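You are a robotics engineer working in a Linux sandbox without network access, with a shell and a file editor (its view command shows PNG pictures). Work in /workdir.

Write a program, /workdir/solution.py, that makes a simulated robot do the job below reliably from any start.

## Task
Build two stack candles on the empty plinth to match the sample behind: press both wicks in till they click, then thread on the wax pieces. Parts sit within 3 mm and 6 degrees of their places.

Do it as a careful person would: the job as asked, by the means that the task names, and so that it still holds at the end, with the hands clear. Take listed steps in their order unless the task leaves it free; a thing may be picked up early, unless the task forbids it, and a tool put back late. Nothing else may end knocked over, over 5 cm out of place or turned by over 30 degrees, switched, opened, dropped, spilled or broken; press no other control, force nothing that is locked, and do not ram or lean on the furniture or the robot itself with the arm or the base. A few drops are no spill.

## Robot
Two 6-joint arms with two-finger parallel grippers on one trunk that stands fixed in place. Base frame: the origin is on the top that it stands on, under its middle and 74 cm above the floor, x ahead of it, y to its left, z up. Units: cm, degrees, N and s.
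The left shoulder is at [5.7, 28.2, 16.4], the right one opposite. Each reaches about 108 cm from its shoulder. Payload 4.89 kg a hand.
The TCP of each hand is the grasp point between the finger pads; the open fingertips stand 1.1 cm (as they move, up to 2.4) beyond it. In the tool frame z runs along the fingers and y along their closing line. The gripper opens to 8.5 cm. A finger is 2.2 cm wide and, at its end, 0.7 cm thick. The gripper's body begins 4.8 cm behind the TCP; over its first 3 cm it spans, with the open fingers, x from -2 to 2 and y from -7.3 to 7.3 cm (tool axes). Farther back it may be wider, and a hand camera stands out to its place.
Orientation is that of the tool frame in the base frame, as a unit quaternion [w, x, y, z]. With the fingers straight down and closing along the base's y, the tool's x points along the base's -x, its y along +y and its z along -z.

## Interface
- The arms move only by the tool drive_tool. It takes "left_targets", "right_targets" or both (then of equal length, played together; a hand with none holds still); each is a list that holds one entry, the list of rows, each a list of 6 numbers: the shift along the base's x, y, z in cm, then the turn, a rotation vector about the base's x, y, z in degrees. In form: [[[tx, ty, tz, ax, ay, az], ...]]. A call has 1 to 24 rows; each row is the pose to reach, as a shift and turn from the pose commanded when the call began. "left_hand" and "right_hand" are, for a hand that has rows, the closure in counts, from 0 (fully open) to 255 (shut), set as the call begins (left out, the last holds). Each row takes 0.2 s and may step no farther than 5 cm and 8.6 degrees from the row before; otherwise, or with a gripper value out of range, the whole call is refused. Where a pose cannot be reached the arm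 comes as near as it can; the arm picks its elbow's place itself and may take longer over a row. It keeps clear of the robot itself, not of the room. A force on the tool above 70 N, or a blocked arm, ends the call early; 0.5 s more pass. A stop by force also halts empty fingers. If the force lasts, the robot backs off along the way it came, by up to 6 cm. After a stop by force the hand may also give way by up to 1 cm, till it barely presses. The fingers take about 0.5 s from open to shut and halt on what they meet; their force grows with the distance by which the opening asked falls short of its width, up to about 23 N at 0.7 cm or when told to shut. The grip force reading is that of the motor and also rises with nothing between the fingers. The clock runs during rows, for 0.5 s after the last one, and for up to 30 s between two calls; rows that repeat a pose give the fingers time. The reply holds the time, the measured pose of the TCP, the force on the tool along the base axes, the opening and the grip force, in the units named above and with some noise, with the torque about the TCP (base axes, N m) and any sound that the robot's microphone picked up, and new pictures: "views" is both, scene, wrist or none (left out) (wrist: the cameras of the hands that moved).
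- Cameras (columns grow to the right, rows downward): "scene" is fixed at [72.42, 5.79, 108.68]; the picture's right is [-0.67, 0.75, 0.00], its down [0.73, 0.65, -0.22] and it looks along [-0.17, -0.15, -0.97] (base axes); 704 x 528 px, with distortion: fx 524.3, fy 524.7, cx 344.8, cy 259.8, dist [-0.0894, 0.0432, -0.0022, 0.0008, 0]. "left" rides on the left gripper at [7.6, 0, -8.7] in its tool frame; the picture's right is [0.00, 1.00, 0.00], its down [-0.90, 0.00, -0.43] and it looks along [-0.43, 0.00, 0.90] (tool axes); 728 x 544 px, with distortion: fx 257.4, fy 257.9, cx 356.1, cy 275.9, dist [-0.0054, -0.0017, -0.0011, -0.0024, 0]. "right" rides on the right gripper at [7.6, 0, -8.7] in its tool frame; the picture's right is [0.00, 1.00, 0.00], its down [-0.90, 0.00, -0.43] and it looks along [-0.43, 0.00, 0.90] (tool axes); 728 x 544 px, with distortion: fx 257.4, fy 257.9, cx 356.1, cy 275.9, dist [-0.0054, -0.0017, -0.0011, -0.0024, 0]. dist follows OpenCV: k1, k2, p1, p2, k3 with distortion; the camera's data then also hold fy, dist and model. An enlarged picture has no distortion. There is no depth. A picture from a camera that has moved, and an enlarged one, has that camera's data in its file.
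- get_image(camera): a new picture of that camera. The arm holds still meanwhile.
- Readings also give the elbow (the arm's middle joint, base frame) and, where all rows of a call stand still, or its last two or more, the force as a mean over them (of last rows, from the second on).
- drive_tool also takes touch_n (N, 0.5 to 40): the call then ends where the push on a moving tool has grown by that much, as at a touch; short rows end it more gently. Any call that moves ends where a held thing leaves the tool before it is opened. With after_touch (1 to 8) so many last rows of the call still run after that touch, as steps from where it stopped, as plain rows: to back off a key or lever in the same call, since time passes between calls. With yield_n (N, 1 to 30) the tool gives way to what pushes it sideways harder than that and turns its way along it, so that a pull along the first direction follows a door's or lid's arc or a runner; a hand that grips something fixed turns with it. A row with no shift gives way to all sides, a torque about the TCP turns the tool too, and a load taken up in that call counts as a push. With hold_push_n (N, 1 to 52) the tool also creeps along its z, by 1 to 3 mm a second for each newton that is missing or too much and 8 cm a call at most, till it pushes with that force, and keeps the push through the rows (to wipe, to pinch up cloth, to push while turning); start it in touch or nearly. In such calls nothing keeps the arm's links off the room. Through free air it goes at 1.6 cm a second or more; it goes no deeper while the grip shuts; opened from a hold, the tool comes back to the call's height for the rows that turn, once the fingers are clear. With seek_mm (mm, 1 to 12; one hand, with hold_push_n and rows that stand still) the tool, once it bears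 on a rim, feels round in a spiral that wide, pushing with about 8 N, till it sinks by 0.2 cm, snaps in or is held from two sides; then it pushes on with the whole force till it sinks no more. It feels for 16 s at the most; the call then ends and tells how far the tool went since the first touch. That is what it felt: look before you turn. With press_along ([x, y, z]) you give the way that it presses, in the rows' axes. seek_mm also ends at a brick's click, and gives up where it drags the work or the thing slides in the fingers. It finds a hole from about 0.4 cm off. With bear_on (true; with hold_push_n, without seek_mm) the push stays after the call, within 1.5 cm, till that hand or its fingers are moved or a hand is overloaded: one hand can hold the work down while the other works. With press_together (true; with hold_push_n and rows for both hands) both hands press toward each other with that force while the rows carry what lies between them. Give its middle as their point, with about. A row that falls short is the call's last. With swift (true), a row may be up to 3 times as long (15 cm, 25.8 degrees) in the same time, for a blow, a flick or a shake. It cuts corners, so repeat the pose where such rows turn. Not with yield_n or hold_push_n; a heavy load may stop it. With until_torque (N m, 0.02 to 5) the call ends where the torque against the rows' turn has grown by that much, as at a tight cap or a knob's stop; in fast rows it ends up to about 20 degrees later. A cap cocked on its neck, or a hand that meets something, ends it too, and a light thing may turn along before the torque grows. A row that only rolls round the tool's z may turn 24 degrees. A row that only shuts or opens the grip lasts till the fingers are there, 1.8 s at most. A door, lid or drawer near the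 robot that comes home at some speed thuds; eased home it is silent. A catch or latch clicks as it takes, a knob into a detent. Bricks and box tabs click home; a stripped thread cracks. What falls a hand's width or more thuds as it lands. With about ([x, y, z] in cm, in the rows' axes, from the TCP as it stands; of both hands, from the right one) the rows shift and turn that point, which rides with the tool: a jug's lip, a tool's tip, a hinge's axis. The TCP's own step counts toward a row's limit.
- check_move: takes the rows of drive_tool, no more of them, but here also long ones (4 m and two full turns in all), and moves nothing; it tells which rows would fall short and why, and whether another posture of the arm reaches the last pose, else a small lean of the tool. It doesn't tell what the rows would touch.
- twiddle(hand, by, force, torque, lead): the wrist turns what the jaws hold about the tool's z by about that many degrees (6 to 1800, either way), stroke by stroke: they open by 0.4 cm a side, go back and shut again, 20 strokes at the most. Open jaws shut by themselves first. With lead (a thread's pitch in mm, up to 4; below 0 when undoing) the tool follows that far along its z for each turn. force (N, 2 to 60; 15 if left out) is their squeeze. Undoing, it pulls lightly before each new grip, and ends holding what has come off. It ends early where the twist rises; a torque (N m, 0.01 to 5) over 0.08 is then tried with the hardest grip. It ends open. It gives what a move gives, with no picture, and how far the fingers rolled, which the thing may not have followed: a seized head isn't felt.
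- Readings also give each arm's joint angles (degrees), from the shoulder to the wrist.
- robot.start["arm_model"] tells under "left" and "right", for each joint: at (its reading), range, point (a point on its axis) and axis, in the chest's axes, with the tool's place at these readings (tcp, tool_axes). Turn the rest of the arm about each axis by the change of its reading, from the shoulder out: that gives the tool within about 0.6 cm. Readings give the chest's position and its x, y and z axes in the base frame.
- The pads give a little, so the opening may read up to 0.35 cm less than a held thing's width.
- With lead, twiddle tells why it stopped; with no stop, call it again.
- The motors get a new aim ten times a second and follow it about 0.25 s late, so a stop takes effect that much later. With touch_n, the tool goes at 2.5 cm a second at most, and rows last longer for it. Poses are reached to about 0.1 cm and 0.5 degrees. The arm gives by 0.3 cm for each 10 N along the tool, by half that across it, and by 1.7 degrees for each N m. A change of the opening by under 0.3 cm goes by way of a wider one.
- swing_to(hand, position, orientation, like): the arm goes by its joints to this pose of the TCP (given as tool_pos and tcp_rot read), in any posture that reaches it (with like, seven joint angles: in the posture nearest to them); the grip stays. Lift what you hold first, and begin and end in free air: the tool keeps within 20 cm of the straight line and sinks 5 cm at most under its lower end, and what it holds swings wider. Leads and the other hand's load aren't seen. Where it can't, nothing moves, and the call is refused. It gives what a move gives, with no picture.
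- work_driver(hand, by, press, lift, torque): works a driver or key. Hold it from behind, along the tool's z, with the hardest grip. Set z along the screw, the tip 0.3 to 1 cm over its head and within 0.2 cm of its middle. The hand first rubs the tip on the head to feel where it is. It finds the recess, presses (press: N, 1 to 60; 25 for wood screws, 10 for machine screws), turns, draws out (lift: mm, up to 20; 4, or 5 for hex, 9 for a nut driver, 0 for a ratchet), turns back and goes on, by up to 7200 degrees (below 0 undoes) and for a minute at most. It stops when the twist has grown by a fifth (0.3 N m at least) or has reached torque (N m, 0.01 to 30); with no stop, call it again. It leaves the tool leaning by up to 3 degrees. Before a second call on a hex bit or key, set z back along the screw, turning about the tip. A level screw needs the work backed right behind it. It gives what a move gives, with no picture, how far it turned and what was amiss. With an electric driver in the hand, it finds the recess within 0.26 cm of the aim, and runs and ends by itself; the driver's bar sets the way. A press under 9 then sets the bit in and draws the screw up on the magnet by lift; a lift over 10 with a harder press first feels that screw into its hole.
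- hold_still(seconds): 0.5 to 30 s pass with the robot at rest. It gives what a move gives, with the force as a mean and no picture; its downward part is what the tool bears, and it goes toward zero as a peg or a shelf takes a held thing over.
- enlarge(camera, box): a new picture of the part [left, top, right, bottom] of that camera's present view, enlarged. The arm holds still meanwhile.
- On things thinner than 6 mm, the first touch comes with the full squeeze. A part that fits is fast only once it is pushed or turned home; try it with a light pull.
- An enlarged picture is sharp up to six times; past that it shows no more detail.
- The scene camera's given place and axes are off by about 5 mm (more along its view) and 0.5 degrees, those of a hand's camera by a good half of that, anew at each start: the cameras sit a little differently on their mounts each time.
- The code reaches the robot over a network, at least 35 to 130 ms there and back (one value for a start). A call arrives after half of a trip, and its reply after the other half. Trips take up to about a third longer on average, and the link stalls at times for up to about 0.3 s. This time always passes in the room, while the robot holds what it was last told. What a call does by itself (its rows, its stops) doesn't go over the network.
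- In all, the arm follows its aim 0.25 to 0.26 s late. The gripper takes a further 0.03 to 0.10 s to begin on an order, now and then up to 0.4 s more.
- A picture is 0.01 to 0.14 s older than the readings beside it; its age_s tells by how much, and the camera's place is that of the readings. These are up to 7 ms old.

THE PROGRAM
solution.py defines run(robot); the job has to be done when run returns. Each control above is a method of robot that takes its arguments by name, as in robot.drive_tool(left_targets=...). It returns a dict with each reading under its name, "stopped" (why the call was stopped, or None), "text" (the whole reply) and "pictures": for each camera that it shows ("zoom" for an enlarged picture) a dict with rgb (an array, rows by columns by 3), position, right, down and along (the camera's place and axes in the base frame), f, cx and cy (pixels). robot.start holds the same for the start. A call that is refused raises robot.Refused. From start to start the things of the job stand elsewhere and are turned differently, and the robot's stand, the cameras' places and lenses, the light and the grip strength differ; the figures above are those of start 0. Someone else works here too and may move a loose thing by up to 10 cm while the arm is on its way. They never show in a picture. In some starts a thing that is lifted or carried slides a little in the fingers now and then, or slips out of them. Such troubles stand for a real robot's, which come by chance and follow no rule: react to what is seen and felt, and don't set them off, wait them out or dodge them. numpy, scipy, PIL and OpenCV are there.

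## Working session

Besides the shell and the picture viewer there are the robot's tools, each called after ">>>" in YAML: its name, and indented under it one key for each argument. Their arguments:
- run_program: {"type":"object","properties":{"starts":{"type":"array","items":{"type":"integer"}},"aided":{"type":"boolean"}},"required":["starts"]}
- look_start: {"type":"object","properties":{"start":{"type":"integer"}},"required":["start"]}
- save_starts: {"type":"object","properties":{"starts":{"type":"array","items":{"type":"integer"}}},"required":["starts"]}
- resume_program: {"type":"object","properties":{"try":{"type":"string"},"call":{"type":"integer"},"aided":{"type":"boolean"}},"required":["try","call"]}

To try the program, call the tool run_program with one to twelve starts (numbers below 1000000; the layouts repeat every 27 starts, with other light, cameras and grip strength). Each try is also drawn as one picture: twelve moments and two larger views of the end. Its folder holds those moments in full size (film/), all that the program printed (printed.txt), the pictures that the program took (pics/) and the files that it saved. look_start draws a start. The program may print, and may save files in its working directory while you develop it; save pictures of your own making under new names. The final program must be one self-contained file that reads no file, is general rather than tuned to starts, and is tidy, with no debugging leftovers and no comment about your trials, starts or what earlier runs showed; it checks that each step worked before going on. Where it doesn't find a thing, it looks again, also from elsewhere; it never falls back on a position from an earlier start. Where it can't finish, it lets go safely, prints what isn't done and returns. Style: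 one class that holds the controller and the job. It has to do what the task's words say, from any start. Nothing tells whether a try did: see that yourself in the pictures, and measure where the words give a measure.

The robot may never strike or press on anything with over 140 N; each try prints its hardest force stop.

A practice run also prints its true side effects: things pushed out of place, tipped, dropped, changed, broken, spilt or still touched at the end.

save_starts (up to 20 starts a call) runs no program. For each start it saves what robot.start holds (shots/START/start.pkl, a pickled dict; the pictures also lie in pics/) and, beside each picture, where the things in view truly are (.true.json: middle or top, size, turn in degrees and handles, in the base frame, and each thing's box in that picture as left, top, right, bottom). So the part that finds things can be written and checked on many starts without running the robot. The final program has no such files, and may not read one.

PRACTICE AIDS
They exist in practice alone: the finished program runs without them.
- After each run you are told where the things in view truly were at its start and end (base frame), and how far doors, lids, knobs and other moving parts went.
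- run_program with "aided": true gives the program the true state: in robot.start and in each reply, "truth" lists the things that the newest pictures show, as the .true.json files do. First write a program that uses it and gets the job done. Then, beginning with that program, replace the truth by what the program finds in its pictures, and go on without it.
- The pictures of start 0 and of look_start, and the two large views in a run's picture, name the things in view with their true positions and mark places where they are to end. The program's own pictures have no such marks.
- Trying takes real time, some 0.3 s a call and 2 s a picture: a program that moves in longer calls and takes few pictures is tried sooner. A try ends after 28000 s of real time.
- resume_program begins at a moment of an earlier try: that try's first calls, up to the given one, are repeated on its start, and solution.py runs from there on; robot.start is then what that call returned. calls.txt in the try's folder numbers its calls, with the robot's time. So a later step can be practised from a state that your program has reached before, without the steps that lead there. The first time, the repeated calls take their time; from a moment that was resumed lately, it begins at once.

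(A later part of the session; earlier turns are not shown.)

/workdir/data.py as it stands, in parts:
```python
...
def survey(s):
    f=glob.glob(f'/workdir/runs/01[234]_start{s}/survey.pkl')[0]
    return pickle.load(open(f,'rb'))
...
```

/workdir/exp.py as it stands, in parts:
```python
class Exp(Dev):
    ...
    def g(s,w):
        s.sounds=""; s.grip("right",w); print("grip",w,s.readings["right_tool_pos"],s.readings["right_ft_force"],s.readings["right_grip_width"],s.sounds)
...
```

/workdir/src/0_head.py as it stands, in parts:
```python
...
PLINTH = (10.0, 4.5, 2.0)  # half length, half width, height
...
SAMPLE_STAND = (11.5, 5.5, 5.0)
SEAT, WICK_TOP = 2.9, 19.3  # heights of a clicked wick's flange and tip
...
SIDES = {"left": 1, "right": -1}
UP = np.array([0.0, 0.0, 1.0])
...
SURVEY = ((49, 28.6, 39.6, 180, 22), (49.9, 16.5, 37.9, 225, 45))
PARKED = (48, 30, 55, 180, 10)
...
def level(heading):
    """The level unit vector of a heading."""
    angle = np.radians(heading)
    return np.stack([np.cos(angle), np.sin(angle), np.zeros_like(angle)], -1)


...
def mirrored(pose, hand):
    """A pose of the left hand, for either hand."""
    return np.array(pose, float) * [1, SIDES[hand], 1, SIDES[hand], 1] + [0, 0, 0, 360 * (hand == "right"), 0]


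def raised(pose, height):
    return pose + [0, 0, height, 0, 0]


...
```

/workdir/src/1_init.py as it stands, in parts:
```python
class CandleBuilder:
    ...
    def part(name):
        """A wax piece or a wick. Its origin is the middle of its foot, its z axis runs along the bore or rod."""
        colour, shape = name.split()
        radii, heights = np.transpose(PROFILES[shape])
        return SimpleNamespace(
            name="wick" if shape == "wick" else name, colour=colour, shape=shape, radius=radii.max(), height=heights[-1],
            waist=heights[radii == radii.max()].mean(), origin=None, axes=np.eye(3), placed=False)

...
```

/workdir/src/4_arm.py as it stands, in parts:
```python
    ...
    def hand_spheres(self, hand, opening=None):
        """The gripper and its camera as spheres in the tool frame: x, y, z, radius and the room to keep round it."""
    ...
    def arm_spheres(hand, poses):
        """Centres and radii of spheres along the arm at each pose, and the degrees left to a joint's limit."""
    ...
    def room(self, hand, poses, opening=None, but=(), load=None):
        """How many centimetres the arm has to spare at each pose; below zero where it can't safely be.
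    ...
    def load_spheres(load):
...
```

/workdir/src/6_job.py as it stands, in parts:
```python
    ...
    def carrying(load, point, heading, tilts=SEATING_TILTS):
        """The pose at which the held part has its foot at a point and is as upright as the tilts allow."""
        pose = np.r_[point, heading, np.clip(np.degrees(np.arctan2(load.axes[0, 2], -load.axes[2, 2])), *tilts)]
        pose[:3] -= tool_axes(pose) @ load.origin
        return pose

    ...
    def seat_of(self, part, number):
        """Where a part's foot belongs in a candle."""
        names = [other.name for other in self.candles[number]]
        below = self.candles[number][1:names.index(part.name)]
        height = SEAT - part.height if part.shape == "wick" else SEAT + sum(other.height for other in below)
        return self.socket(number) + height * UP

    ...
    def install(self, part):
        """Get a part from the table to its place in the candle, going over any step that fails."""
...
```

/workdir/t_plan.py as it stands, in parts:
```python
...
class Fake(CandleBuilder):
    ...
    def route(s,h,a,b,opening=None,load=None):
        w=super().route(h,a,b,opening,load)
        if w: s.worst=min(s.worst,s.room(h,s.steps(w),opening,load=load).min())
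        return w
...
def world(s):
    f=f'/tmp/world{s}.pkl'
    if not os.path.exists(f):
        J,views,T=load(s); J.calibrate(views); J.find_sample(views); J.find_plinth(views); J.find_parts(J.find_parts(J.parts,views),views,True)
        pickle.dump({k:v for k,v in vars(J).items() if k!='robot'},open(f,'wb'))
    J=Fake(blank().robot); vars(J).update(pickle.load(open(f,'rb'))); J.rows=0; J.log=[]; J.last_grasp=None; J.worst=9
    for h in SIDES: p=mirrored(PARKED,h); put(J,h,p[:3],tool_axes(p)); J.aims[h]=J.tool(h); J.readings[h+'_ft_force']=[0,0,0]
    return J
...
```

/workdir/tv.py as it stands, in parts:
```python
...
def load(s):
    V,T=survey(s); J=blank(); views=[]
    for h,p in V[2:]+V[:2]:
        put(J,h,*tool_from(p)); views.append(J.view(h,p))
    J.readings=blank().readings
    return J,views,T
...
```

```bash
cd /workdir && cat src/6_job.py
```

```text
    # ---- Looking about ----

    def survey(self):
        """Views of the whole table from both hands, which end parked."""
        views = [self.view(hand, self.readings["pictures"][hand]) for hand in SIDES]
        for hand in SIDES:
            self.shift(hand, max(0, 40 - self.pose(hand)[2]) * UP, 3.5)
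        for pose in (*SURVEY, PARKED):
            for hand in SIDES:
                self.move(hand, mirrored(pose, hand))
                views.append(self.photo(hand))
        return views

    def views_of(self, point, distance, count=2):
        """Views of a point from several sides, as far as an arm can get there."""
        options = []
        for hand in [self.load.hand] if self.load else SIDES:
            poses = np.array([[*point, heading, tilt] for heading in np.arange(0.0, 360, 30) for tilt in (25, 50)])
            poses[:, :3] -= tool_axes(poses) @ (CAMERA + distance * CAMERA_VIEW)
            poses = list(poses[self.room(hand, poses, load=self.load) > 1])
            options.append((len(poses) * (1 if self.parked(hand) else 2), hand, poses))
        _, hand, poses = max(options, key=lambda option: option[0])
        views = []
        while poses and len(views) < count:
            pose = min(poses, key=lambda pose: angle_between(pose[3], self.pose(hand)[3]) - 2 * pose[4])
            poses = [other for other in poses if angle_between(other[3], pose[3]) > 50]
            if self.travel(hand, pose):
                views.append(self.photo(hand))
        return views

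    def search(self, part, near):
        """Find a part that is not where it was, in whatever pose it has come to rest."""
        for point in [near * [1, 1, 0], *SEARCH_POINTS]:
            part.origin = None
            views = self.views_of(point, 42)
            if views and not self.find_parts([part], views, tumbled=True):
                views = self.views_of(part.origin, 24, 3)
                if not views or not self.find_parts([part], views, tumbled=True):
                    return
        part.origin = None
        raise RuntimeError(f"the {part.name} is nowhere to be seen")

    def search_plinth(self):
        for point in [self.plinth.origin] * bool(self.plinth) + list(SEARCH_POINTS):
            views = self.views_of(point, 42)
            if views and self.find_plinth(views):
                return
        raise RuntimeError("the plinth is nowhere to be seen")

    def still_there(self, part, hand):
        """Look at a part from close by and note its place. Returns whether it is about where it was."""
        view, before = self.photo(hand), part.origin
        if lean_of(part.axes) > 1:
            fit = self.fit(self.model_of(part), part.origin, part.axes, [view], (0.5, 0.5, 0.05), 2)
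            part.origin, part.axes = fit.origin, fit.axes
            found = fit.outline > 0.35
        else:
            found = not self.find_parts([part], [view])
        if not found:
            self.search(part, before)
        return found and np.linalg.norm(part.origin - before) < 1

    # ---- Gripping ----

    @staticmethod
    def grasp(part, hand, heading, tilt, ground=0.0, usual=True):
        """A way to grip a part: the pose, the width to grip, and the poses before it.

        The usual way has the pads' lower front corners beside the part's axis, just above its foot.
        Otherwise the pads take a piece by its waist and a wick by the end of its rod.
        """
        wick = part.shape == "wick"
        width = 2 * (ROD_RADIUS if wick and not usual else part.radius)
        if usual:
            height, anchor = STUD_LENGTH + 0.1 if wick else 0.28, (-PAD_HALF_WIDTH, 0, fingertip(width))
        else:
            height, anchor = WICK_LENGTH - 1.8 if wick else part.waist, (0, 0, fingertip(width) - 0.9)
        pose = np.r_[part.origin + height * part.axes[:, 2], heading, tilt]
        axes = tool_axes(pose)
        pose[:3] -= axes @ anchor
        pose[2] = max(pose[2], ground + 0.25 + PAD_HALF_WIDTH * abs(axes[2, 0]) - fingertip(width) * axes[2, 2])
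        near = drawn_back(pose)
        high = raised(near, 14 * part.axes[2, 2] * (wick and usual))
        return SimpleNamespace(hand=hand, usual=usual, width=width, opening=width + 1.6, pose=pose, near=near, high=high)

    def grasps(self, part, hand):
        """The ways to grip a part as it rests, each with a cost for the regrasps that would follow."""
        lean, top = lean_of(part.axes), heading_of(part.axes[:, 2])
        if 10 < lean < 170:
            sides = [(top, lean), (top + 180, -lean)]
        else:
            sides = [(heading, 180 * (lean > 90)) for heading in np.arange(0.0, 360, 15)]
        ground = self.ground(part.origin + part.axes[:, 2] * part.height / 2)
        for heading, lean in sides:
            if TABLE_TILTS[0] - 8 < TILT - lean < TABLE_TILTS[1]:
                yield 0, self.grasp(part, hand, heading, TILT - lean, ground)
            for tilt in np.linspace(*TABLE_TILTS, 6):
                left_over = abs(tilt + lean - np.clip(tilt + lean, *TABLE_TILTS))
                yield 3.5 + left_over / 20, self.grasp(part, hand, heading, tilt, ground, usual=False)

    @staticmethod
    def hold_of(part, grasp, position, axes):
        """A part in the hand, with its pose in the frame of a tool."""
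        return SimpleNamespace(part=part, hand=grasp.hand, usual=grasp.usual, width=grasp.width, opening=grasp.opening,
                               origin=(part.origin - position) @ axes, axes=axes.T @ part.axes)

    def usual_hold(self, part, hand):
        upright = self.part(f"{part.colour} {part.shape}")
        upright.origin = np.zeros(3)
        grasp = self.grasp(upright, hand, 0.0, TILT)
        return self.hold_of(upright, grasp, grasp.pose[:3], tool_axes(grasp.pose))

    @staticmethod
    def carrying(load, point, heading, tilts=SEATING_TILTS):
        """The pose at which the held part has its foot at a point and is as upright as the tilts allow."""
        pose = np.r_[point, heading, np.clip(np.degrees(np.arctan2(load.axes[0, 2], -load.axes[2, 2])), *tilts)]
        pose[:3] -= tool_axes(pose) @ load.origin
        return pose

    def ranked_grasps(self, part):
        """The grasps that have room, both at the part and at its candle, from the best down."""
        options = []
        for hand in SIDES:
            seatings = self.seatings(self.usual_hold(part, hand))
            for cost, grasp in sorted(self.grasps(part, hand), key=lambda option: option[0]):
                if options and -cost < max(merit for merit, _ in options):
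                    break
                path = [grasp.high, grasp.near, grasp.pose, raised(grasp.pose, LIFT)]
                if self.arm_spheres(hand, np.array(path))[2].min() > 0:
                    room = self.room(hand, self.steps(path, 1.5), grasp.opening, [part]).min()
                    onward = [merit - angle_between(grasp.pose[3], heading) / 200 for merit, heading in seatings]
                    cost += angle_between(grasp.pose[3], self.pose(hand)[3]) / 300 + 0.3 * self.parked(hand)
                    if room > 0:
                        options.append((merit_of(room) + max(onward, default=-4) * grasp.usual - cost, grasp))
        return [grasp for _, grasp in sorted(options, key=lambda option: -option[0])]

    def pick(self, part):
        """Grip a part and lift it. If it has been moved, only note where it is now."""
        for grasp in self.ranked_grasps(part):
            if self.travel(grasp.hand, grasp.high, grasp.opening):
                break
        else:
            raise RuntimeError(f"no hand has room to grip the {part.name}")
        hand = grasp.hand
        if not self.still_there(part, hand):
            return
        if grasp.high[2] > grasp.near[2] + 1:
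            self.move(hand, grasp.near)
            if not self.still_there(part, hand):
                return
        ground = self.ground(part.origin + part.axes[:, 2] * part.height / 2)
        grasp = self.grasp(part, hand, *grasp.pose[3:], ground, grasp.usual)
        if not self.move(hand, grasp.near, grasp.pose, touch_n=6):
            self.grip(hand, grasp.width - 1.2)
            if abs(self.opening(hand) - grasp.width) < min(0.5, 0.8 * grasp.width):
                self.load = self.hold_of(part, grasp, *self.tool(hand))
                self.free_spots.append(part.origin * [1, 1, 0])
                part.origin = None
                self.shift(hand, LIFT * UP)
                return
            self.grip(hand, grasp.opening)
        self.move(hand, grasp.near)
        self.search(part, part.origin)

    def holds_well(self, view):
        """Measure how the part sits in the fingers. Returns whether it can be put in place like that."""
        load, (position, axes) = self.load, view.tool
        if not load.usual:
            return False
        model, wick = self.model_of(load.part), load.part.shape == "wick"
        origin, axes = position + axes @ load.origin, axes @ load.axes
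        origin = self.fit(self.model(model.points, model.colour), origin, axes, [view], 1.0, 0, (1, 0.5, 0.2)).origin
        fit = self.fit(model, origin, axes, [view], 1.0, 0.7 if wick else 2, (0.12, 0.08, 0.06))
        turned = self.fit(model, origin, axes, [view], 1.0, 20, (1, 0.6, 0.3, 0.15, 0.08))
        if turned.outline + turned.hole + turned.rod > fit.outline + fit.hole + fit.rod + 0.3:
            fit = turned
        self.hold_fit = fit
        if fit.outline < 0.3:
            return False
        load.origin, load.axes = (fit.origin - position) @ view.tool[1], view.tool[1].T @ fit.axes
        usual = self.usual_hold(load.part, load.hand)
        return np.linalg.norm(load.origin - usual.origin) < 0.8 and lean_of(usual.axes.T @ load.axes) < 6

    def let_go(self):
        """Open the fingers and draw them back."""
        load, self.load = self.load, None
        position, axes = self.tool(load.hand)
        load.part.origin, load.part.axes = position + axes @ load.origin, axes @ load.axes
        self.grip(load.hand, load.opening)
        self.shift(load.hand, -STAND_OFF * axes[:, 2])

    def set_down(self):
        """Stand the held part, as upright as the hand can, where there is most room to grip it anew."""
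        load, hand = self.load, self.load.hand
        turned = tool_axes(self.carrying(load, 0 * UP, 0.0, TABLE_TILTS)) @ load.axes
        lowest = (self.model_of(load.part).points @ turned[2]).min()
        known = [part.origin * [1, 1, 0] for part in self.known_parts() + [self.plinth]] + self.free_spots
        middles, axes, halves, roundings = self.prisms()
        spots = np.array([(one + other) / 2 for count, one in enumerate(known) for other in known[:count + 1]])
        space = prism_gap(np.einsum("spi,pij->spj", spots[:, None] + UP - middles, axes), halves, roundings).min(1)
        merits = np.minimum(space, 12) - np.linalg.norm(spots - WORK_SPOT, axis=1) / 6
        for spot in spots[np.argsort(-merits)[:12]]:
            poses = [self.carrying(load, spot - lowest * UP, heading, TABLE_TILTS) for heading in np.arange(0.0, 360, 30)]
            rooms = [self.room(hand, self.steps([raised(pose, LIFT), pose, drawn_back(pose)]), load.opening, load=load).min()
                     for pose in poses]
            if max(rooms) > 0.3 and self.travel(hand, raised(poses[np.argmax(rooms)], LIFT)):
                self.shift(hand, -(LIFT + 2) * UP, 0.35, touch_n=2)
                self.let_go()
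                return
        raise RuntimeError(f"there is no free spot for the {load.part.name}")

    # ---- Building ----

    def seat_of(self, part, number):
        """Where a part's foot belongs in a candle."""
        names = [other.name for other in self.candles[number]]
        below = self.candles[number][1:names.index(part.name)]
        height = SEAT - part.height if part.shape == "wick" else SEAT + sum(other.height for other in below)
        return self.socket(number) + height * UP

    def seating(self, load, heading, seat):
        """The poses for putting the held part on its seat: two to look from, one above it and one on it."""
        seated = self.carrying(load, seat, heading)
        above = raised(seated, (PLINTH[2] + 1 if load.part.shape == "wick" else WICK_TOP + 1.3) - seat[2])
        looks = [above + np.r_[5 * side * level(heading + 90) - 5.5 * level(heading), 0, 0] for side in (-1, 1)]
        return [*looks, above, seated]

    def seatings(self, load):
        """Merit and heading of each way in which the held part can be put in place."""
        options = []
        aside = [self.plinth] + [part for part in self.candles[self.number] if part.placed or part.name == load.part.name]
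        for heading in np.arange(0.0, 360, 15):
            path = self.seating(load, heading, self.seat_of(load.part, self.number))
            if self.arm_spheres(load.hand, np.array(path))[2].min() > 0:
                room = min(self.room(load.hand, self.steps(path[:3]), load.width, aside, load).min(),
                           self.room(load.hand, self.steps([*path[2:], drawn_back(path[3])]), load.opening, aside).min())
                if room > 0:
                    options.append((merit_of(room), heading))
        return options

    def ranked_seatings(self, load):
        heading = self.pose(load.hand)[3]
        options = sorted(self.seatings(load), key=lambda option: angle_between(option[1], heading) / 200 - option[0])
        return [self.seating(load, heading, self.seat_of(load.part, self.number)) for _, heading in options]

    def measure_seat(self, part, views):
        """The part's seat, from two close views of the socket or the wick's tip; None if they don't show it."""
        if part.shape == "wick":
            model = self.model(holes=[((PLINTH[2] - SOCKET_BEVEL) * UP, SOCKET_RADIUS, 1)])
            fit = self.fit(model, self.socket(self.number), np.eye(3), views, 0.5, 0, (0.7, 0.4, 0.2, 0.1, 0.06))
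        else:
            model = self.model(rod=np.linspace(-5, -0.4, 24))
            fit = self.fit(model, self.socket(self.number) + WICK_TOP * UP, np.eye(3), views,
                           (0.5, 0.5, 0), (0.3, 0.3, 0), (0.8, 0.4, 0.2, 0.1, 0.1))
        self.target_fit = fit
        if max(fit.hole, fit.rod) > 0.4:
            return np.r_[fit.origin[:2], self.seat_of(part, self.number)[2]]
        return None

    def align(self, load, seat):
        """Bring the held part's axis over its seat, though the joints stick a little."""
        lead = load.origin + load.axes[:, 2] * (0 if load.part.shape == "wick" else load.part.height / 2)
        for _ in range(10):
            position, axes = self.tool(load.hand)
            error = (seat - position - axes @ lead) * [1, 1, 0]
            if np.linalg.norm(error) < 0.035:
                break
            self.shift(load.hand, 0.8 * error)

    def press(self, hand):
        """Press the held part down little by little till the wick clicks."""
        for _ in range(16):
            if self.clicked[self.number] or self.readings[f"{hand}_ft_force"][2] > 10:
                break
            self.shift(hand, -0.07 * UP)

    def put_in_place(self):
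        """Press the held wick into its socket, or guide the held piece down its wick.

        Returns False if the part has to be gripped anew.
        """
        load = self.load
        part, hand = load.part, load.hand
        for first, second, _, _ in self.ranked_seatings(load):
            if self.travel(hand, first):
                break
        else:
            return False
        views = [self.photo(hand, CLOSE_UP)]
        self.move(hand, second)
        views.append(self.photo(hand, CLOSE_UP))
        if not self.holds_well(views[1]):
            return False
        seat = self.measure_seat(part, views)
        if seat is None:
            self.search_plinth()
            return True
        above, seated = self.seating(load, first[3], seat)[2:]
        self.move(hand, above)
        self.align(load, seat)
        if not self.shift(hand, (seated[2] + 1.0 - above[2]) * UP, 0.8, touch_n=4):
            self.shift(hand, -1.6 * UP, 0.07, touch_n=2.5)
            self.press(hand)
        if self.pose(hand)[2] > seated[2] + 0.6 or (part.shape == "wick" and not self.clicked[self.number]):
            self.shift(hand, (above[2] - self.pose(hand)[2]) * UP)
            raise RuntimeError(f"the {part.name} met something above its seat")
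        self.let_go()
        self.check_seated(part, [self.photo(hand)])
        return True

    def check_seated(self, part, views):
        """Note whether the views show a part on its seat."""
        seat = self.seat_of(part, self.number)
        face = seat + 0.7 * part.radius * circle(24) + (part.height + part.waist) / 2 * UP
        shares = [self.sample(np.float32(view.label == LABELS[part.colour]), self.project(view, face[None])[0]).mean()
                  for view in views]
        self.seat_share = max(shares, default=0)
        part.placed = max(shares, default=0) > 0.3
        part.origin, part.axes = seat if part.placed else None, np.eye(3)

    def press_again(self, part):
        """Click a wick that has come loose, by gripping and pressing the topmost part of its candle."""
        for hand in sorted(SIDES, key=self.parked):
            load = self.usual_hold(part, hand)
            for *_, seated in self.ranked_seatings(load):
                if self.travel(hand, drawn_back(seated), load.opening):
                    if not self.move(hand, seated, touch_n=6):
                        self.grip(hand, load.width - 1.2)
                        self.press(hand)
                        self.grip(hand, load.opening)
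                    self.move(hand, drawn_back(seated))
                    return

    def install(self, part):
        """Get a part from the table to its place in the candle, going over any step that fails."""
        last_place = self.socket(self.number)
        for _ in range(16):
            try:
                if self.load and self.opening(self.load.hand) < self.load.width - min(0.6, 0.8 * self.load.width):
                    last_place, self.load = self.tool(self.load.hand)[0], None
                    if np.linalg.norm((last_place - self.socket(self.number))[:2]) < 3:
                        self.check_seated(part, self.views_of(self.seat_of(part, self.number), 24))
                if part.placed:
                    return
                if self.load:
                    if not (self.holds_well(self.photo(self.load.hand, CLOSE_UP)) and self.put_in_place()):
                        self.set_down()
                        self.search(part, part.origin)
                elif part.origin is None:
                    self.search(part, last_place)
                else:
                    self.pick(part)
            except RuntimeError as problem:
                print(f"{part.name}: {problem}")
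        raise RuntimeError(f"the {part.name} could not be put in place")

    def build(self):
        views = self.survey()
        self.calibrate(views)
        self.find_sample(views)
        if not self.find_plinth(views):
            self.search_plinth()
        self.find_parts(self.find_parts(self.parts, views), views, tumbled=True)
        steps = [(part, number) for number, candle in enumerate(self.candles) for part in candle]
        for part, self.number in sorted(steps, key=lambda step: self.seat_of(*step)[2]):
            self.install(part)
            for _ in range(4):
                if not self.clicked[self.number]:
                    self.press_again(part)

    def run(self):
        try:
            self.build()
        except RuntimeError as problem:
            print(f"Stopped: {problem}")
        for hand in SIDES:
            self.park(hand)


def run(robot):
    CandleBuilder(robot).run()
```

```bash
cd /workdir && cat dev.py && echo ------- && cat t_plan.py && echo ------ && echo ----- && cat tv.py && cat td.py
```

```text
import pickle, time
class Dev(CandleBuilder):
    def __init__(s, robot):
        super().__init__(robot); s.f = open("log.txt", "w"); s.n = 0; s.truth = robot.start.get("truth"); s.dump = []; s.sounds = ""; s.t0 = time.time()
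    def say(s, *a):
        print(f"[{s.n}|{s.readings['time']:.0f}]", *a, file=s.f, flush=True)
    def ask(s, c, **a):
        r = super().ask(c, **a); s.n += 1
        if r.get("truth"): s.truth = r["truth"]
        if r.get("heard"): s.say("   heard", r["heard"]); s.sounds += "".join(w[0] for w in re.findall("snap|click|pop|thud", str(r["heard"])))
        if r.get("stopped") and "as was asked" not in r["stopped"]: s.say("   STOPPED", r["stopped"])
        if "touch_n" in a and (r.get("stopped") or a["touch_n"] != 6):
            h = [k[:-8] for k in a if k.endswith("_targets")][0]; s.say("   touch", a["touch_n"], bool(r.get("stopped")), r[h + "_tool_pos"], r[h + "_ft_force"], r[h + "_grip_width"])
        return r
    def view(s, hand, picture):
        v = super().view(hand, picture); v.n = s.n; return v
    def true(s, part, near):
        c = [t for t in s.truth or [] if (("wick" in t["name"]) if part.shape == "wick" else t["name"] == f"{part.colour} wax {part.shape}")]
        return min(c, key=lambda t: np.linalg.norm(t["centre"] - near)) if c else None
    def err(s, part, origin, axes):
        c = origin + axes[:, 2] * (WICK_LENGTH if part.shape == "wick" else part.height) / 2; t = s.true(part, c)
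        return f"err {(c - t['centre']).round(2)} tilt {lean_of(axes):.1f}/{t['tilt']}" if t else f"at {origin.round(2)} lean {lean_of(axes):.1f}"
    def install(s, part, number):
        s.say("==", part.name, number); s.sounds += "|"; super().install(part, number)
    def choose_grasp(s, part, number):
        r = super().choose_grasp(part, number); s.say(" grasp", r[0], round(r[1]), round(r[2]), part.origin.round(1)); return r
    def still_there(s, part, hand):
        b = part.origin; r = super().still_there(part, hand)
        s.say(" look", r, "moved", (part.origin - b).round(2), s.err(part, part.origin, part.axes), f"score {part.fit.score:.2f}")
        if not r: s.sounds += "M"
        return r
    def search(s, part, near):
        s.say(" search", near.round(1)); s.sounds += "S"; super().search(part, near); s.say(" found", part.origin.round(1), s.err(part, part.origin, part.axes), f"score {part.fit.score:.2f}")
    def search_plinth(s):
        s.say(" search plinth"); s.sounds += "L"; super().search_plinth(); s.say(" plinth", s.plinth.origin.round(2))
    def set_down(s):
        s.say(" set down"); s.sounds += "D"; super().set_down()
    def measure_hold(s, view):
        l = s.load; before = l.origin.copy(), l.axes.copy(); r = super().measure_hold(view); f = s.hold_fit; u = s.usual_hold(l.part, l.hand)
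        d = (l.origin - u.origin) @ u.axes; a = np.degrees(l.axes[:, 2] @ u.axes)
        s.say(" hold", r, "d", d.round(2), "lean", a[:2].round(1), f"o {f.outline:.2f} h {f.hole:.2f} r {f.rod:.2f} w {s.opening(l.hand)}", s.err(l.part, f.origin, f.axes))
        s.dump.append(("hold", view.n, l.hand, l.part.colour + " " + l.part.shape, view.tool, s.opening(l.hand), before, f, dict(s.mounts))); return r
    def measure_target(s, part, number, views):
        r = super().measure_target(part, number, views); f = s.target_fit
        s.say(" target", f.origin.round(2), "off", (f.origin - s.socket(number))[:2].round(2), f"lean {lean_of(f.axes):.1f} h {f.hole:.2f} r {f.rod:.2f}", "heading", round(s.pose(s.load.hand)[3]))
        s.dump.append(("target", [v.n for v in views], s.load.hand, part.shape, [v.tool for v in views], s.opening(s.load.hand), s.socket(number), f, dict(s.mounts))); return r
    def align(s, load, place):
        n = s.n; super().align(load, place); p, R = s.tool(load.hand)
        s.say(" align", s.n - n, (p + R @ (load.origin + load.axes[:, 2] * load.part.height / 2) - place)[:2].round(2), p, f"lean {lean_of(R @ load.axes):.1f}")
    def let_go(s):
        s.sounds += "."; super().let_go()
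    def run(s):
        try: super().run()
        finally:
            pickle.dump(s.dump, open("dump.pkl", "wb")); print(s.sounds, s.n, "calls", round(s.readings["time"]), "s", round(time.time() - s.t0), "real")


def run(robot):
    Dev(robot).run()
-------
# offline planner test with a kinematic fake robot and true poses
from tv import *
class Fake(CandleBuilder):
    def ask(s,c,**a):
        h=[k[:-8] for k in a if k.endswith('_targets')][0]; rows=np.array(a[h+'_targets'][0]); s.rows+=len(rows)
        r0=np.r_[np.zeros((1,6)),rows]; d=np.diff(r0,axis=0)
        assert len(rows)<=24 and np.linalg.norm(d[:,:3],axis=1).max()<5 and np.linalg.norm(d[:,3:],axis=1).max()<8.6,d.round(1)
        p,R=s.tool(h); w=None; st=None
        if h+'_hand' in a:
            w=8.5*(1-a[h+'_hand']/255)
            if s.last_grasp and np.linalg.norm(p-s.last_grasp.pose[:3])<1: w=max(w,s.last_grasp.width)
        if a.get('touch_n')==2.5: rows[-1,2]+=.6; s.clicked[s.number]=True; st='as was asked'
        if a.get('touch_n')==2: rows[-1,2]+=2; st='as was asked'
        put(s,h,p+rows[-1,:3],Rotation.from_rotvec(rows[-1,3:],degrees=True).as_matrix()@R,w); return {'stopped':st}
    def photo(s,*a): return None
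    def still_there(s,*a): return True
    def holds_well(s,v): return s.load.usual
    def measure_seat(s,p,v): return s.seat_of(p,s.number)
    def check_seated(s,p,v): p.placed=True; p.origin=s.seat_of(p,s.number); p.axes=np.eye(3)
    def search(s,p,near):
        if lean_of(p.axes)<25: p.axes=np.eye(3); p.origin=p.origin*[1,1,0]
    def grasp(s,*a,**k): s.last_grasp=super().grasp(*a,**k); return s.last_grasp
    def ranked_grasps(s,p):
        r=super().ranked_grasps(p)
        if r: g=r[0]; s.log.append([g.hand[0] if g.usual else g.hand[0].upper(),s.room(g.hand,s.steps([g.high,g.near,g.pose,raised(g.pose,LIFT)],1.5),g.opening,[p]).min(),9])
        else: raise AssertionError('no grasp')
        return r
    def put_in_place(s):
        r=s.seatings(s.load); s.log[-1][2]=-np.log(-max(r)[0]/4) if r else -9; return super().put_in_place()
    def route(s,h,a,b,opening=None,load=None):
        w=super().route(h,a,b,opening,load)
        if w: s.worst=min(s.worst,s.room(h,s.steps(w),opening,load=load).min())
        return w
import os
def world(s):
    f=f'/tmp/world{s}.pkl'
    if not os.path.exists(f):
        J,views,T=load(s); J.calibrate(views); J.find_sample(views); J.find_plinth(views); J.find_parts(J.find_parts(J.parts,views),views,True)
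        pickle.dump({k:v for k,v in vars(J).items() if k!='robot'},open(f,'wb'))
    J=Fake(blank().robot); vars(J).update(pickle.load(open(f,'rb'))); J.rows=0; J.log=[]; J.last_grasp=None; J.worst=9
    for h in SIDES: p=mirrored(PARKED,h); put(J,h,p[:3],tool_axes(p)); J.aims[h]=J.tool(h); J.readings[h+'_ft_force']=[0,0,0]
    return J
if __name__=='__main__':
  for s in eval(sys.argv[1]):
    J=world(s); t0=time.time()
    steps=[(part, number) for number, candle in enumerate(J.candles) for part in candle]
    try:
        for part,J.number in sorted(steps,key=lambda st:J.seat_of(*st)[2]): J.install(part)
        for h in SIDES: J.park(h)
        msg='ok'
    except (RuntimeError,AssertionError) as e: msg=f'FAIL {part.name} {part.origin} {e}'
    print(s-27,msg,''.join(l[0] for l in J.log),'grasp',np.sort([l[1] for l in J.log])[:3].round(1),'seat',np.sort([l[2] for l in J.log])[:3].round(1),'route %.1f'%J.worst,J.rows,'rows %.0fs'%(time.time()-t0),flush=True)
------
-----
from data import *
import types,sys,time,glob
exec(''.join(open(f).read() for f in sorted(glob.glob('/workdir/src/*.py'))))
MT=np.array([[0,1,0],[-0.9026,0,-0.4304],[-0.4304,0,0.9026]])
def tool_from(p):
    A=np.array([p['right'],p['down'],p['along']]); R=A.T@MT; return p['position']-R@[7.6,0,-8.7],R
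def put(J,h,pos,R,w=None):
    q=Rotation.from_matrix(R).as_quat(); J.readings[h+'_tool_pos']=list(pos); J.readings[h+'_tcp_rot']=[q[3],*q[:3]]
    if w is not None: J.readings[h+'_grip_width']=w
def blank():
    st={}
    for h,s in SIDES.items(): st.update({h+'_tool_pos':[48,30*s,57],h+'_tcp_rot':[0,0,1,0],h+'_grip_width':8.5})
    return CandleBuilder(types.SimpleNamespace(start=st))
def load(s):
    V,T=survey(s); J=blank(); views=[]
    for h,p in V[2:]+V[:2]:
        put(J,h,*tool_from(p)); views.append(J.view(h,p))
    J.readings=blank().readings
    return J,views,T
def truth_of(part,T):
    c=[t for t in T if (('wick' in t['name']) if part.shape=='wick' else t['name']==f'{part.colour} wax {part.shape}')]
    if not c: return None
    if part.origin is None: return c[0]
    return min(c,key=lambda t:np.linalg.norm(np.array(t['centre'])-part.origin))
def centre(part): return part.origin+part.axes[:,2]*(WICK_LENGTH if part.shape=='wick' else part.height)/2
from tv import *
import os
def views_from(run):
    """yield dump entries with rebuilt views"""
    D=pickle.load(open(f'{run}/dump.pkl','rb')); J=blank()
    for h in SIDES:
        p=picfile(f'{run}/pics/000_{h}.png'); put(J,h,*tool_from(p)); J.view(h,p)
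    Z=dict(zip([int(l.split()[0]) for l in open(f'{run}/calls.txt') if 'enlarge' in l],sorted(glob.glob(f'{run}/pics/*_zoom.png'),key=lambda f:int(f.split('/')[-1].split('_')[0]))))
    def mk(n,h,tool,w):
        put(J,h,*tool,w); return J.view(h,picfile(Z[n]))
    for kind,n,h,name,tool,w,before,f,mounts in D:
        J.mounts=mounts
        yield J,kind,n,h,name,(mk(n,h,tool,w) if kind=='hold' else [mk(a,h,b,w) for a,b in zip(n,tool)]),before,f
if __name__=='__main__':
    ims=[]; want=eval(sys.argv[2])
    for J,kind,n,h,name,v,before,f in views_from(sys.argv[1]):
        if kind=='hold' and n in want:
            m=J.model_of(J.part(name)); ims.append(overlay(J,v,m,f.origin,f.axes,400,reach=.1))
        if kind=='target' and n[-1] in want and len(sys.argv)>3:
            m=J.model(holes=[(0*UP,SOCKET_RADIUS,1)]) if name=='wick' else J.model(rod=np.linspace(-5,-.4,24))
            ims+=[overlay(J,a,m,f.origin,f.axes,400,reach=.1) for a in v]
    tile(ims,4,'pics/a.png')
```

```bash
cd /workdir && python - <<'E'
import re
p='src/6_job.py'; s=open(p).read()
old=s[s.index("        seated = self.carrying(load, seat, heading)\n"):s.index("        return [*looks, above, seated]")]
new='''        wick, seated = load.part.shape == "wick", self.carrying(load, seat, heading)
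        above = raised(seated, (PLINTH[2] + 1 if wick else WICK_TOP + 1.3) - seat[2])
        back = SAMPLE_STAND[2] * wick * UP - 5.5 * level(heading)
        looks = [above + np.r_[back + 5 * side * level(heading + 90), 0, 0] for side in (-1, 1)]
'''
s=s.replace(old,new); open(p,'w').write(s)
E
(OMP_NUM_THREADS=1 timeout 560 python t_plan.py "range(27,41)" > /tmp/p1.txt 2>&1 & OMP_NUM_THREADS=1 timeout 560 python t_plan.py "range(41,54)" > /tmp/p2.txt 2>&1; wait); cat /tmp/p1.txt /tmp/p2.txt
```

```text
0 ok rrRrrrrrlllllrr grasp [1.6 1.7 2.7] seat [2.7 2.8 3.4] route 0.8 1367 rows 12s
1 ok rrrlrrrllrrrrr grasp [0.8 2.1 2.3] seat [3.8 4.  4.2] route 1.5 1329 rows 10s
2 ok rrrrrrrllllrll grasp [1.8 1.9 2. ] seat [2.6 2.8 2.8] route 2.2 1289 rows 10s
3 FAIL green disc [ 44.70305325 -64.81204467   1.11946509] no grasp rrr grasp [0.5 3.1 3.3] seat [1.8 1.8 4.9] route 1.9 275 rows 2s
4 ok llrrllllrrrrrr grasp [1.7 2.  2. ] seat [3.3 4.1 4.2] route 1.6 1322 rows 10s
5 ok rrrrrrrrrrrrrl grasp [1.3 1.7 1.9] seat [1.  1.1 1.3] route 1.8 1328 rows 9s
6 ok rrlrrrrllrrrlr grasp [1.3 1.5 1.7] seat [3.6 4.  4. ] route 2.2 1342 rows 10s
7 FAIL wick [50.25040506 -6.60559961  0.        ] the wick could not be put in place lLlllllll grasp [2.4 2.9 3.2] seat [0.8 0.8 0.8] route 1.9 553 rows 7s
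8 ok lrrrlllllllllr grasp [0.  1.9 2. ] seat [3.  3.6 3.7] route 0.6 1313 rows 11s
9 ok llrllrrrrrrrrr grasp [0.6 1.4 2.5] seat [2.8 3.8 3.9] route 1.2 1311 rows 9s
yellow spindle: the right arm has no clear way out
yellow spindle: the right arm has no clear way out
yellow spindle: the right arm has no clear way out
yellow spindle: the right arm has no clear way out
yellow spindle: the right arm has no clear way out
yellow spindle: the right arm has no clear way out
yellow spindle: the right arm has no clear way out
yellow spindle: the right arm has no clear way out
yellow spindle: the right arm has no clear way out
yellow spindle: the right arm has no clear way out
yellow spindle: the right arm has no clear way out
yellow spindle: the right arm has no clear way out
yellow spindle: the right arm has no clear way out
yellow spindle: the right arm has no clear way out
yellow spindle: the right arm has no clear way out
yellow spindle: the right arm has no clear way out
10 FAIL yellow spindle [ 4.30935699e+01  5.85991281e+00 -1.24158017e-09] the yellow spindle could not be put in place lllllrllllllllllllllll grasp [0.7 1.3 1.5] seat [1.8 2.7 2.7] route -0.2 598 rows 14s
11 ok rrrrrrrrrrrrrr grasp [0.4 0.9 1.4] seat [2.2 2.2 2.7] route 1.1 1251 rows 12s
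12 ok lllllllllrrrrr grasp [0.7 1.2 1.5] seat [3.3 3.7 3.9] route 1.7 1243 rows 10s
13 ok lllllrllllllrr grasp [1.5 1.5 2. ] seat [3.5 4.2 4.2] route 2.1 1296 rows 10s
Traceback (most recent call last):
  File "/workdir/t_plan.py", line 48, in <module>
    for part,J.number in sorted(steps,key=lambda st:J.seat_of(*st)[2]): J.install(part)
                                                                        ~~~~~~~~~^^^^^^
  File "<string>", line 1101, in install
  File "/workdir/t_plan.py", line 21, in search
    if lean_of(p.axes)<25: p.axes=np.eye(3); p.origin=p.origin*[1,1,0]
                                                      ~~~~~~~~^~~~~~~~
TypeError: can't multiply sequence by non-int of type 'NoneType'
```

```bash
cd /workdir && cat data.py && python - <<'E'
from tv import *
V,T=survey(30)
for t in T: print(t['name'],t['centre'],t.get('tilt'),t.get('yaw'))
E
ls shots/3/pics
```

```text
import glob,pickle,numpy as np,cv2
def survey(s):
    f=glob.glob(f'/workdir/runs/01[234]_start{s}/survey.pkl')[0]
    return pickle.load(open(f,'rb'))
def tile(ims,cols,out,scale=1):
    ims=[cv2.resize(i,None,fx=scale,fy=scale,interpolation=cv2.INTER_AREA if scale<1 else cv2.INTER_CUBIC) for i in ims]
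    h=max(i.shape[0] for i in ims); w=max(i.shape[1] for i in ims); rows=(len(ims)+cols-1)//cols
    M=np.zeros((rows*h,cols*w,3),np.uint8)
    for k,i in enumerate(ims): M[k//cols*h:k//cols*h+i.shape[0],k%cols*w:k%cols*w+i.shape[1]]=i
    cv2.imwrite(out,M[...,::-1])
import json
def picfile(f):
    p={k:(np.array(v) if isinstance(v,list) else v) for k,v in json.load(open(f[:-4]+'.json')).items()}
    p['rgb']=cv2.imread(f)[...,::-1].copy(); return p
def overlay(J,v,model,origin,axes,size=300,half=None,reach=.15):
    P=origin+(model.points if len(model.points) else np.array([h[0] for h in model.holes]) if len(model.holes) else model.rod[:,None]*[0,0,1])@axes.T
    uv,sc=J.project(v,P); c=(uv.max(0)+uv.min(0))/2; half=half or max((uv.max(0)-uv.min(0)).max()*.62,np.median(sc)*1.6)
    k=size/2/half; M=np.array([[k,0,size/2-k*c[0]],[0,k,size/2-k*c[1]]])
    im=cv2.warpAffine(v.rgb,M,(size,size),flags=cv2.INTER_CUBIC).clip(0,255).astype(np.uint8).copy()
    for kind,pts,n in J.features(v,model,origin,axes):
        g,ok=J.edges(v,kind,model.colour,pts,n,reach); u=J.project(v,pts)[0]
        for a,b,o in zip(u,u+n*g[:,None],ok):
            cv2.circle(im,tuple(np.round((M@[*a,1])*16).astype(int)),20,(255,255,255),-1,cv2.LINE_AA,4)
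            if o: cv2.circle(im,tuple(np.round((M@[*b,1])*16).astype(int)),20,(255,0,0),-1,cv2.LINE_AA,4)
    return im
candle plinth [31.6, -14.1, 1.0] 0 108.0
green wax disc [44.3, -65.5, 0.8] 0 166.0
pink wax ball [28.2, 5.2, 1.7] 0 -140.0
yellow wax spindle [41.8, 4.8, 1.2] 0 -64.0
purple wax drum [46.6, -22.9, 1.4] 0 -13.0
orange wax cone [46.9, -16.7, 1.4] 0 94.0
cream wax dome [52.7, -13.5, 1.0] 0 163.0
orange wax drum [39.3, -14.8, 1.4] 0 -30.0
pink wax spindle [40.5, -42.9, 1.2] 0 100.0
blue wax disc [52.4, 21.7, 0.8] 0 66.0
green wax cone [18.3, -7.1, 1.4] 0 -103.0
yellow wax ball [40.5, -22.9, 1.7] 0 9.0
purple wax dome [46.4, 14.0, 1.0] 0 80.0
brass footed wick [22.0, -34.0, 9.1] 0 70.0
brass footed wick [43.3, -4.6, 9.1] 0 67.0
finished sample [15.8, -15.0, 12.2] 0 140.0
000_left.json
000_left.png
000_left.true.json
000_right.json
000_right.png
000_right.true.json
000_scene.json
000_scene.png
000_scene.true.json
```

View /workdir/shots/3/pics/000_scene.png

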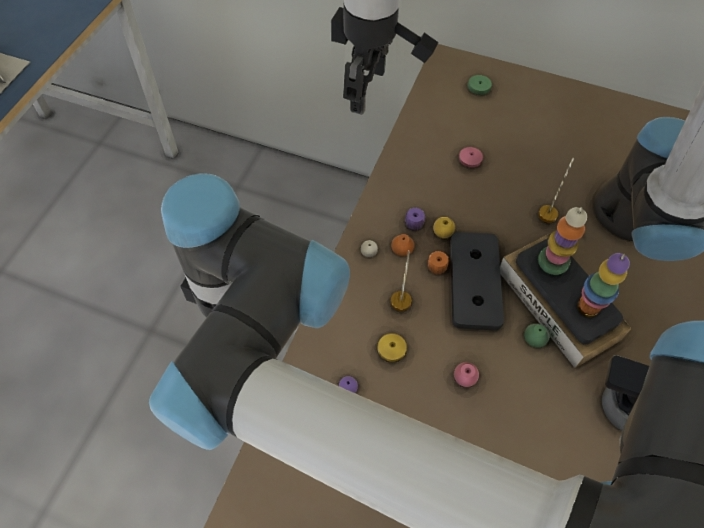

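```bash
cd /workdir && cat > t_dbg.py <<'E'
from t_plan import *
def why(J,hand,poses,opening=None,but=(),load=None):
    r=J.room(hand,poses,opening,but,load); g,slack=J.why; i=r.argmin(); k=g[i].argmin()
    n=len(J.hand_spheres(hand)); m=n+(len(J.load_spheres(load)) if load else 0)
    what=f'hand{k} {J.hand_spheres(hand,opening)[k].round(1)}' if k<n else f'load{k-n}' if k<m else f'arm{k-m}'
    return f'min {r[i]:.2f} at {i}/{len(poses)} {poses[i].round(1)} {what} gap {g[i,k]:.2f} slack {slack[i]:.0f}'
def run_to_fail(s):
    J=world(s); route=Fake.route
    def r(self,h,a,b,opening=None,load=None):
        w=route(self,h,a,b,opening,load)
        if not w:
            print('NO ROUTE',h,a.round(1),b.round(1),'load',load and load.part.name)
            print('  start',why(J,h,a[None],opening,load=load)); print('  goal ',why(J,h,b[None],opening,load=load))
            for z in (16,30,46):
                e=b+[0,0,0,360*np.round((a[3]-b[3])/360),0]
                print('  via',z,why(J,h,J.steps([a,np.r_[a[:2],max(z,a[2]),a[3:]],np.r_[e[:2],max(z,e[2]),e[3:]],e]),opening,load=load))
            J.fails+=1
            if J.fails>=int(sys.argv[2]): raise AssertionError('stop')
        return w
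    Fake.route=r; J.fails=0
    steps=[(part, number) for number, candle in enumerate(J.candles) for part in candle]
    try:
        for part,J.number in sorted(steps,key=lambda st:J.seat_of(*st)[2]): J.install(part); print(part.name,J.log[-1])
    except AssertionError as e: print(part.name,e)
    Fake.route=route
    return J
if __name__=='__main__':
    for s in eval(sys.argv[1]): print('==',s-27); run_to_fail(s)
E
OMP_NUM_THREADS=1 python t_dbg.py "[34,37,41]" 1
```

```text
== 7
wick ['l', np.float64(2.4297625541687013), np.float64(3.8363577842712404)]
NO ROUTE left [ 51.   -5.8   9.2 225.   50. ] [ 30.5  19.1  11.2 255.   50. ] load wick
  start min 7.71 at 0/1 [ 51.   -5.8   9.2 225.   50. ] hand42 [ -4.    0.  -10.4   2.6   0.5] gap 7.71 slack 49
  goal  min 1.77 at 0/1 [ 30.5  19.1  11.2 255.   50. ] arm14 gap 1.97 slack 9
  via 16 min -2.07 at 21/25 [ 30.5  19.1  16.  255.   50. ] arm14 gap -2.07 slack 14
  via 30 min -5.70 at 28/39 [ 30.5  19.1  30.  255.   50. ] arm14 gap -5.70 slack 32
  via 46 min -5.76 at 43/55 [ 30.5  19.1  32.5 255.   50. ] arm14 gap -5.76 slack 35
wick stop
== 10
wick ['l', np.float64(2.2830208778381347), np.float64(2.6863855361938476)]
wick ['l', np.float64(1.2821754455566405), np.float64(1.771314525604248)]
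green disc ['l', np.float64(3.0352579739024663), np.float64(3.0648907661437987)]
orange drum ['l', np.float64(3.2023068231891356), np.float64(2.6702165603637695)]
pink ball ['l', np.float64(4.1095527648925785), np.float64(4.065495014190674)]
pink spindle ['r', np.float64(0.6531981706619263), np.float64(4.273698139190674)]
NO ROUTE right [ 31.1  -0.7  13.3 225.   50. ] [ 48. -30.  55. 180.  10.] load None
  start min 5.35 at 0/1 [ 31.1  -0.7  13.3 225.   50. ] arm3 gap 5.35 slack 53
  goal  min -0.22 at 0/1 [ 48. -30.  55. 180.  10.] arm3 gap -0.22 slack 34
  via 16 min -0.22 at 28/30 [ 48. -30.  55. 180.  10.] arm3 gap -0.22 slack 34
  via 30 min -0.22 at 31/33 [ 48. -30.  55. 180.  10.] arm3 gap -0.22 slack 34
  via 46 min -0.22 at 35/37 [ 48. -30.  55. 180.  10.] arm3 gap -0.22 slack 34
yellow spindle stop
== 14
wick ['l', np.float64(1.6751909732818604), np.float64(2.4355979919433595)]
wick ['r', np.float64(2.9287099838256836), np.float64(2.0456729412078856)]
orange drum ['l', np.float64(0.646356177330017), np.float64(3.0684364318847654)]
green disc ['r', np.float64(3.7477260898536997), np.float64(2.6506364822387694)]
pink ball ['l', np.float64(4.1095527648925785), np.float64(3.9628956794738768)]
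pink spindle ['l', np.float64(1.209187912940979), np.float64(2.889724779129028)]
yellow spindle ['l', np.float64(1.7256972789764404), np.float64(3.847288417816162)]Traceback (most recent call last):
  File "/workdir/t_dbg.py", line 28, in <module>
    for s in eval(sys.argv[1]): print('==',s-27); run_to_fail(s)
                                                  ~~~~~~~~~~~^^^
  File "/workdir/t_dbg.py", line 23, in run_to_fail
    for part,J.number in sorted(steps,key=lambda st:J.seat_of(*st)[2]): J.install(part); print(part.name,J.log[-1])
                                                                        ~~~~~~~~~^^^^^^
  File "<string>", line 1101, in install
  File "/workdir/t_plan.py", line 21, in search
    if lean_of(p.axes)<25: p.axes=np.eye(3); p.origin=p.origin*[1,1,0]
                                                      ~~~~~~~~^~~~~~~~
TypeError: can't multiply sequence by non-int of type 'NoneType'
```

```bash
cd /workdir && cat > /tmp/a.py <<'E'
import sys; sys.path.insert(0,'/workdir')
from t_dbg import *
for s in range(27,54):
    J=world(s); out=[]
    for n,c in enumerate(J.candles):
        for p in c:
            q=J.part(p.colour+' '+p.shape); q.origin=J.seat_of(p,n); J.sample_parts.append(q)
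    for h in SIDES:
        P=np.array([mirrored(p,h) for p in (*SURVEY,PARKED)]); r=J.room(h,P)
        out.append(r.round(1))
        if r.min()<1: out.append(why(J,h,P))
    print(s-27,*out)
J=world(37); print(J.plinth.origin,J.plinth.axes[:,0],J.stand.origin,J.stand.axes[:,0],[ (p.name,p.origin.round(0)) for p in J.parts])
print(J.arm_spheres('right',mirrored(PARKED,'right')[None])[0][0,:5])
E
OMP_NUM_THREADS=1 python /tmp/a.py
```

```text
0 [9.5 8.5 6.7] [5.7 5.7 5.6]
1 [9.5 9.5 6.7] [9.5 9.5 6.7]
2 [8.9 7.5 6.7] [5.5 5.5 5.4]
3 [8.9 7.5 6.7] [6.3 6.3 6. ]
4 [4.6 4.6 4.5] [9.2 9.2 6.7]
5 [8.9 7.5 6.7] [8.6 8.6 6.7]
6 [4.3 4.3 4.2] [9.5 9.5 6.7]
7 [9.5 9.5 6.7] [9.3 7.5 6.7]
8 [9.5 9.5 6.7] [5.7 5.7 5.7]
9 [8.9 7.5 6.7] [9.5 9.5 6.7]
10 [9.2 7.5 6.7] [ 0.1  0.1 -0.2] min -0.22 at 2/3 [ 48. -30.  55. 180.  10.] arm3 gap -0.22 slack 34
11 [8.9 7.5 6.7] [9.9 9.9 6.7]
12 [9.9 9.5 6.7] [6.4 6.4 6.1]
13 [9.5 9.5 6.7] [8.9 8.9 6.7]
14 [8.3 8.3 6.7] [8.9 7.5 6.7]
15 [8.9 7.5 6.7] [7.  7.  6.7]
16 [3.4 3.4 3.2] [1.6 1.6 1.5]
17 [9.5 9.5 6.7] [7.9 7.9 6.7]
18 [9.9 9.5 6.7] [9.5 9.5 6.7]
19 [9.5 9.5 6.7] [8.9 7.5 6.7]
20 [7.6 7.5 6.7] [9.5 9.5 6.7]
21 [7.7 7.5 6.7] [9.9 9.9 6.7]
22 [8.4 8.4 6.7] [7.5 7.5 6.7]
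23 [7.5 7.5 6.7] [9.5 9.5 6.7]
24 [4.1 4.1 3.7] [9.9 9.5 6.7]
25 [1.4 1.4 1. ] min 0.96 at 2/3 [ 48.  30.  55. 180.  10.] arm3 gap 0.96 slack 34 [9.5 8.1 6.7]
26 [9.5 8.9 6.7] [7.6 7.6 6.7]
[ 2.64020724e+01 -1.07111060e+01  1.10224674e-09] [-6.70907836e-02  9.97746875e-01  3.85650592e-10] [ 11.  -16.5   0. ] [-0.5        0.8660254  0.       ] [('wick', array([31.,  6.,  0.])), ('green disc', array([ 51., -42.,   0.])), ('pink ball', array([18., 17.,  0.])), ('yellow spindle', array([43.,  6., -0.])), ('purple drum', array([ 32., -30.,   0.])), ('orange cone', array([ 40., -15.,   0.])), ('cream dome', array([51., -7.,  0.])), ('wick', array([ 21., -36.,  -0.])), ('orange drum', array([ 40., -28.,  -0.])), ('pink spindle', array([ 32., -37.,  -0.])), ('blue disc', array([41., 33.,  0.])), ('green cone', array([52.,  1.,  0.])), ('yellow ball', array([34., -6.,  0.])), ('purple dome', array([45., 15., -0.]))]
[[  6.         -42.          16.4       ]
 [  6.14703844 -37.16890377  16.4       ]
 [  6.29407687 -32.33780753  16.4       ]
 [  6.44111531 -27.5067113   16.4       ]
 [  6.41982009 -28.20638731  16.4       ]]
```

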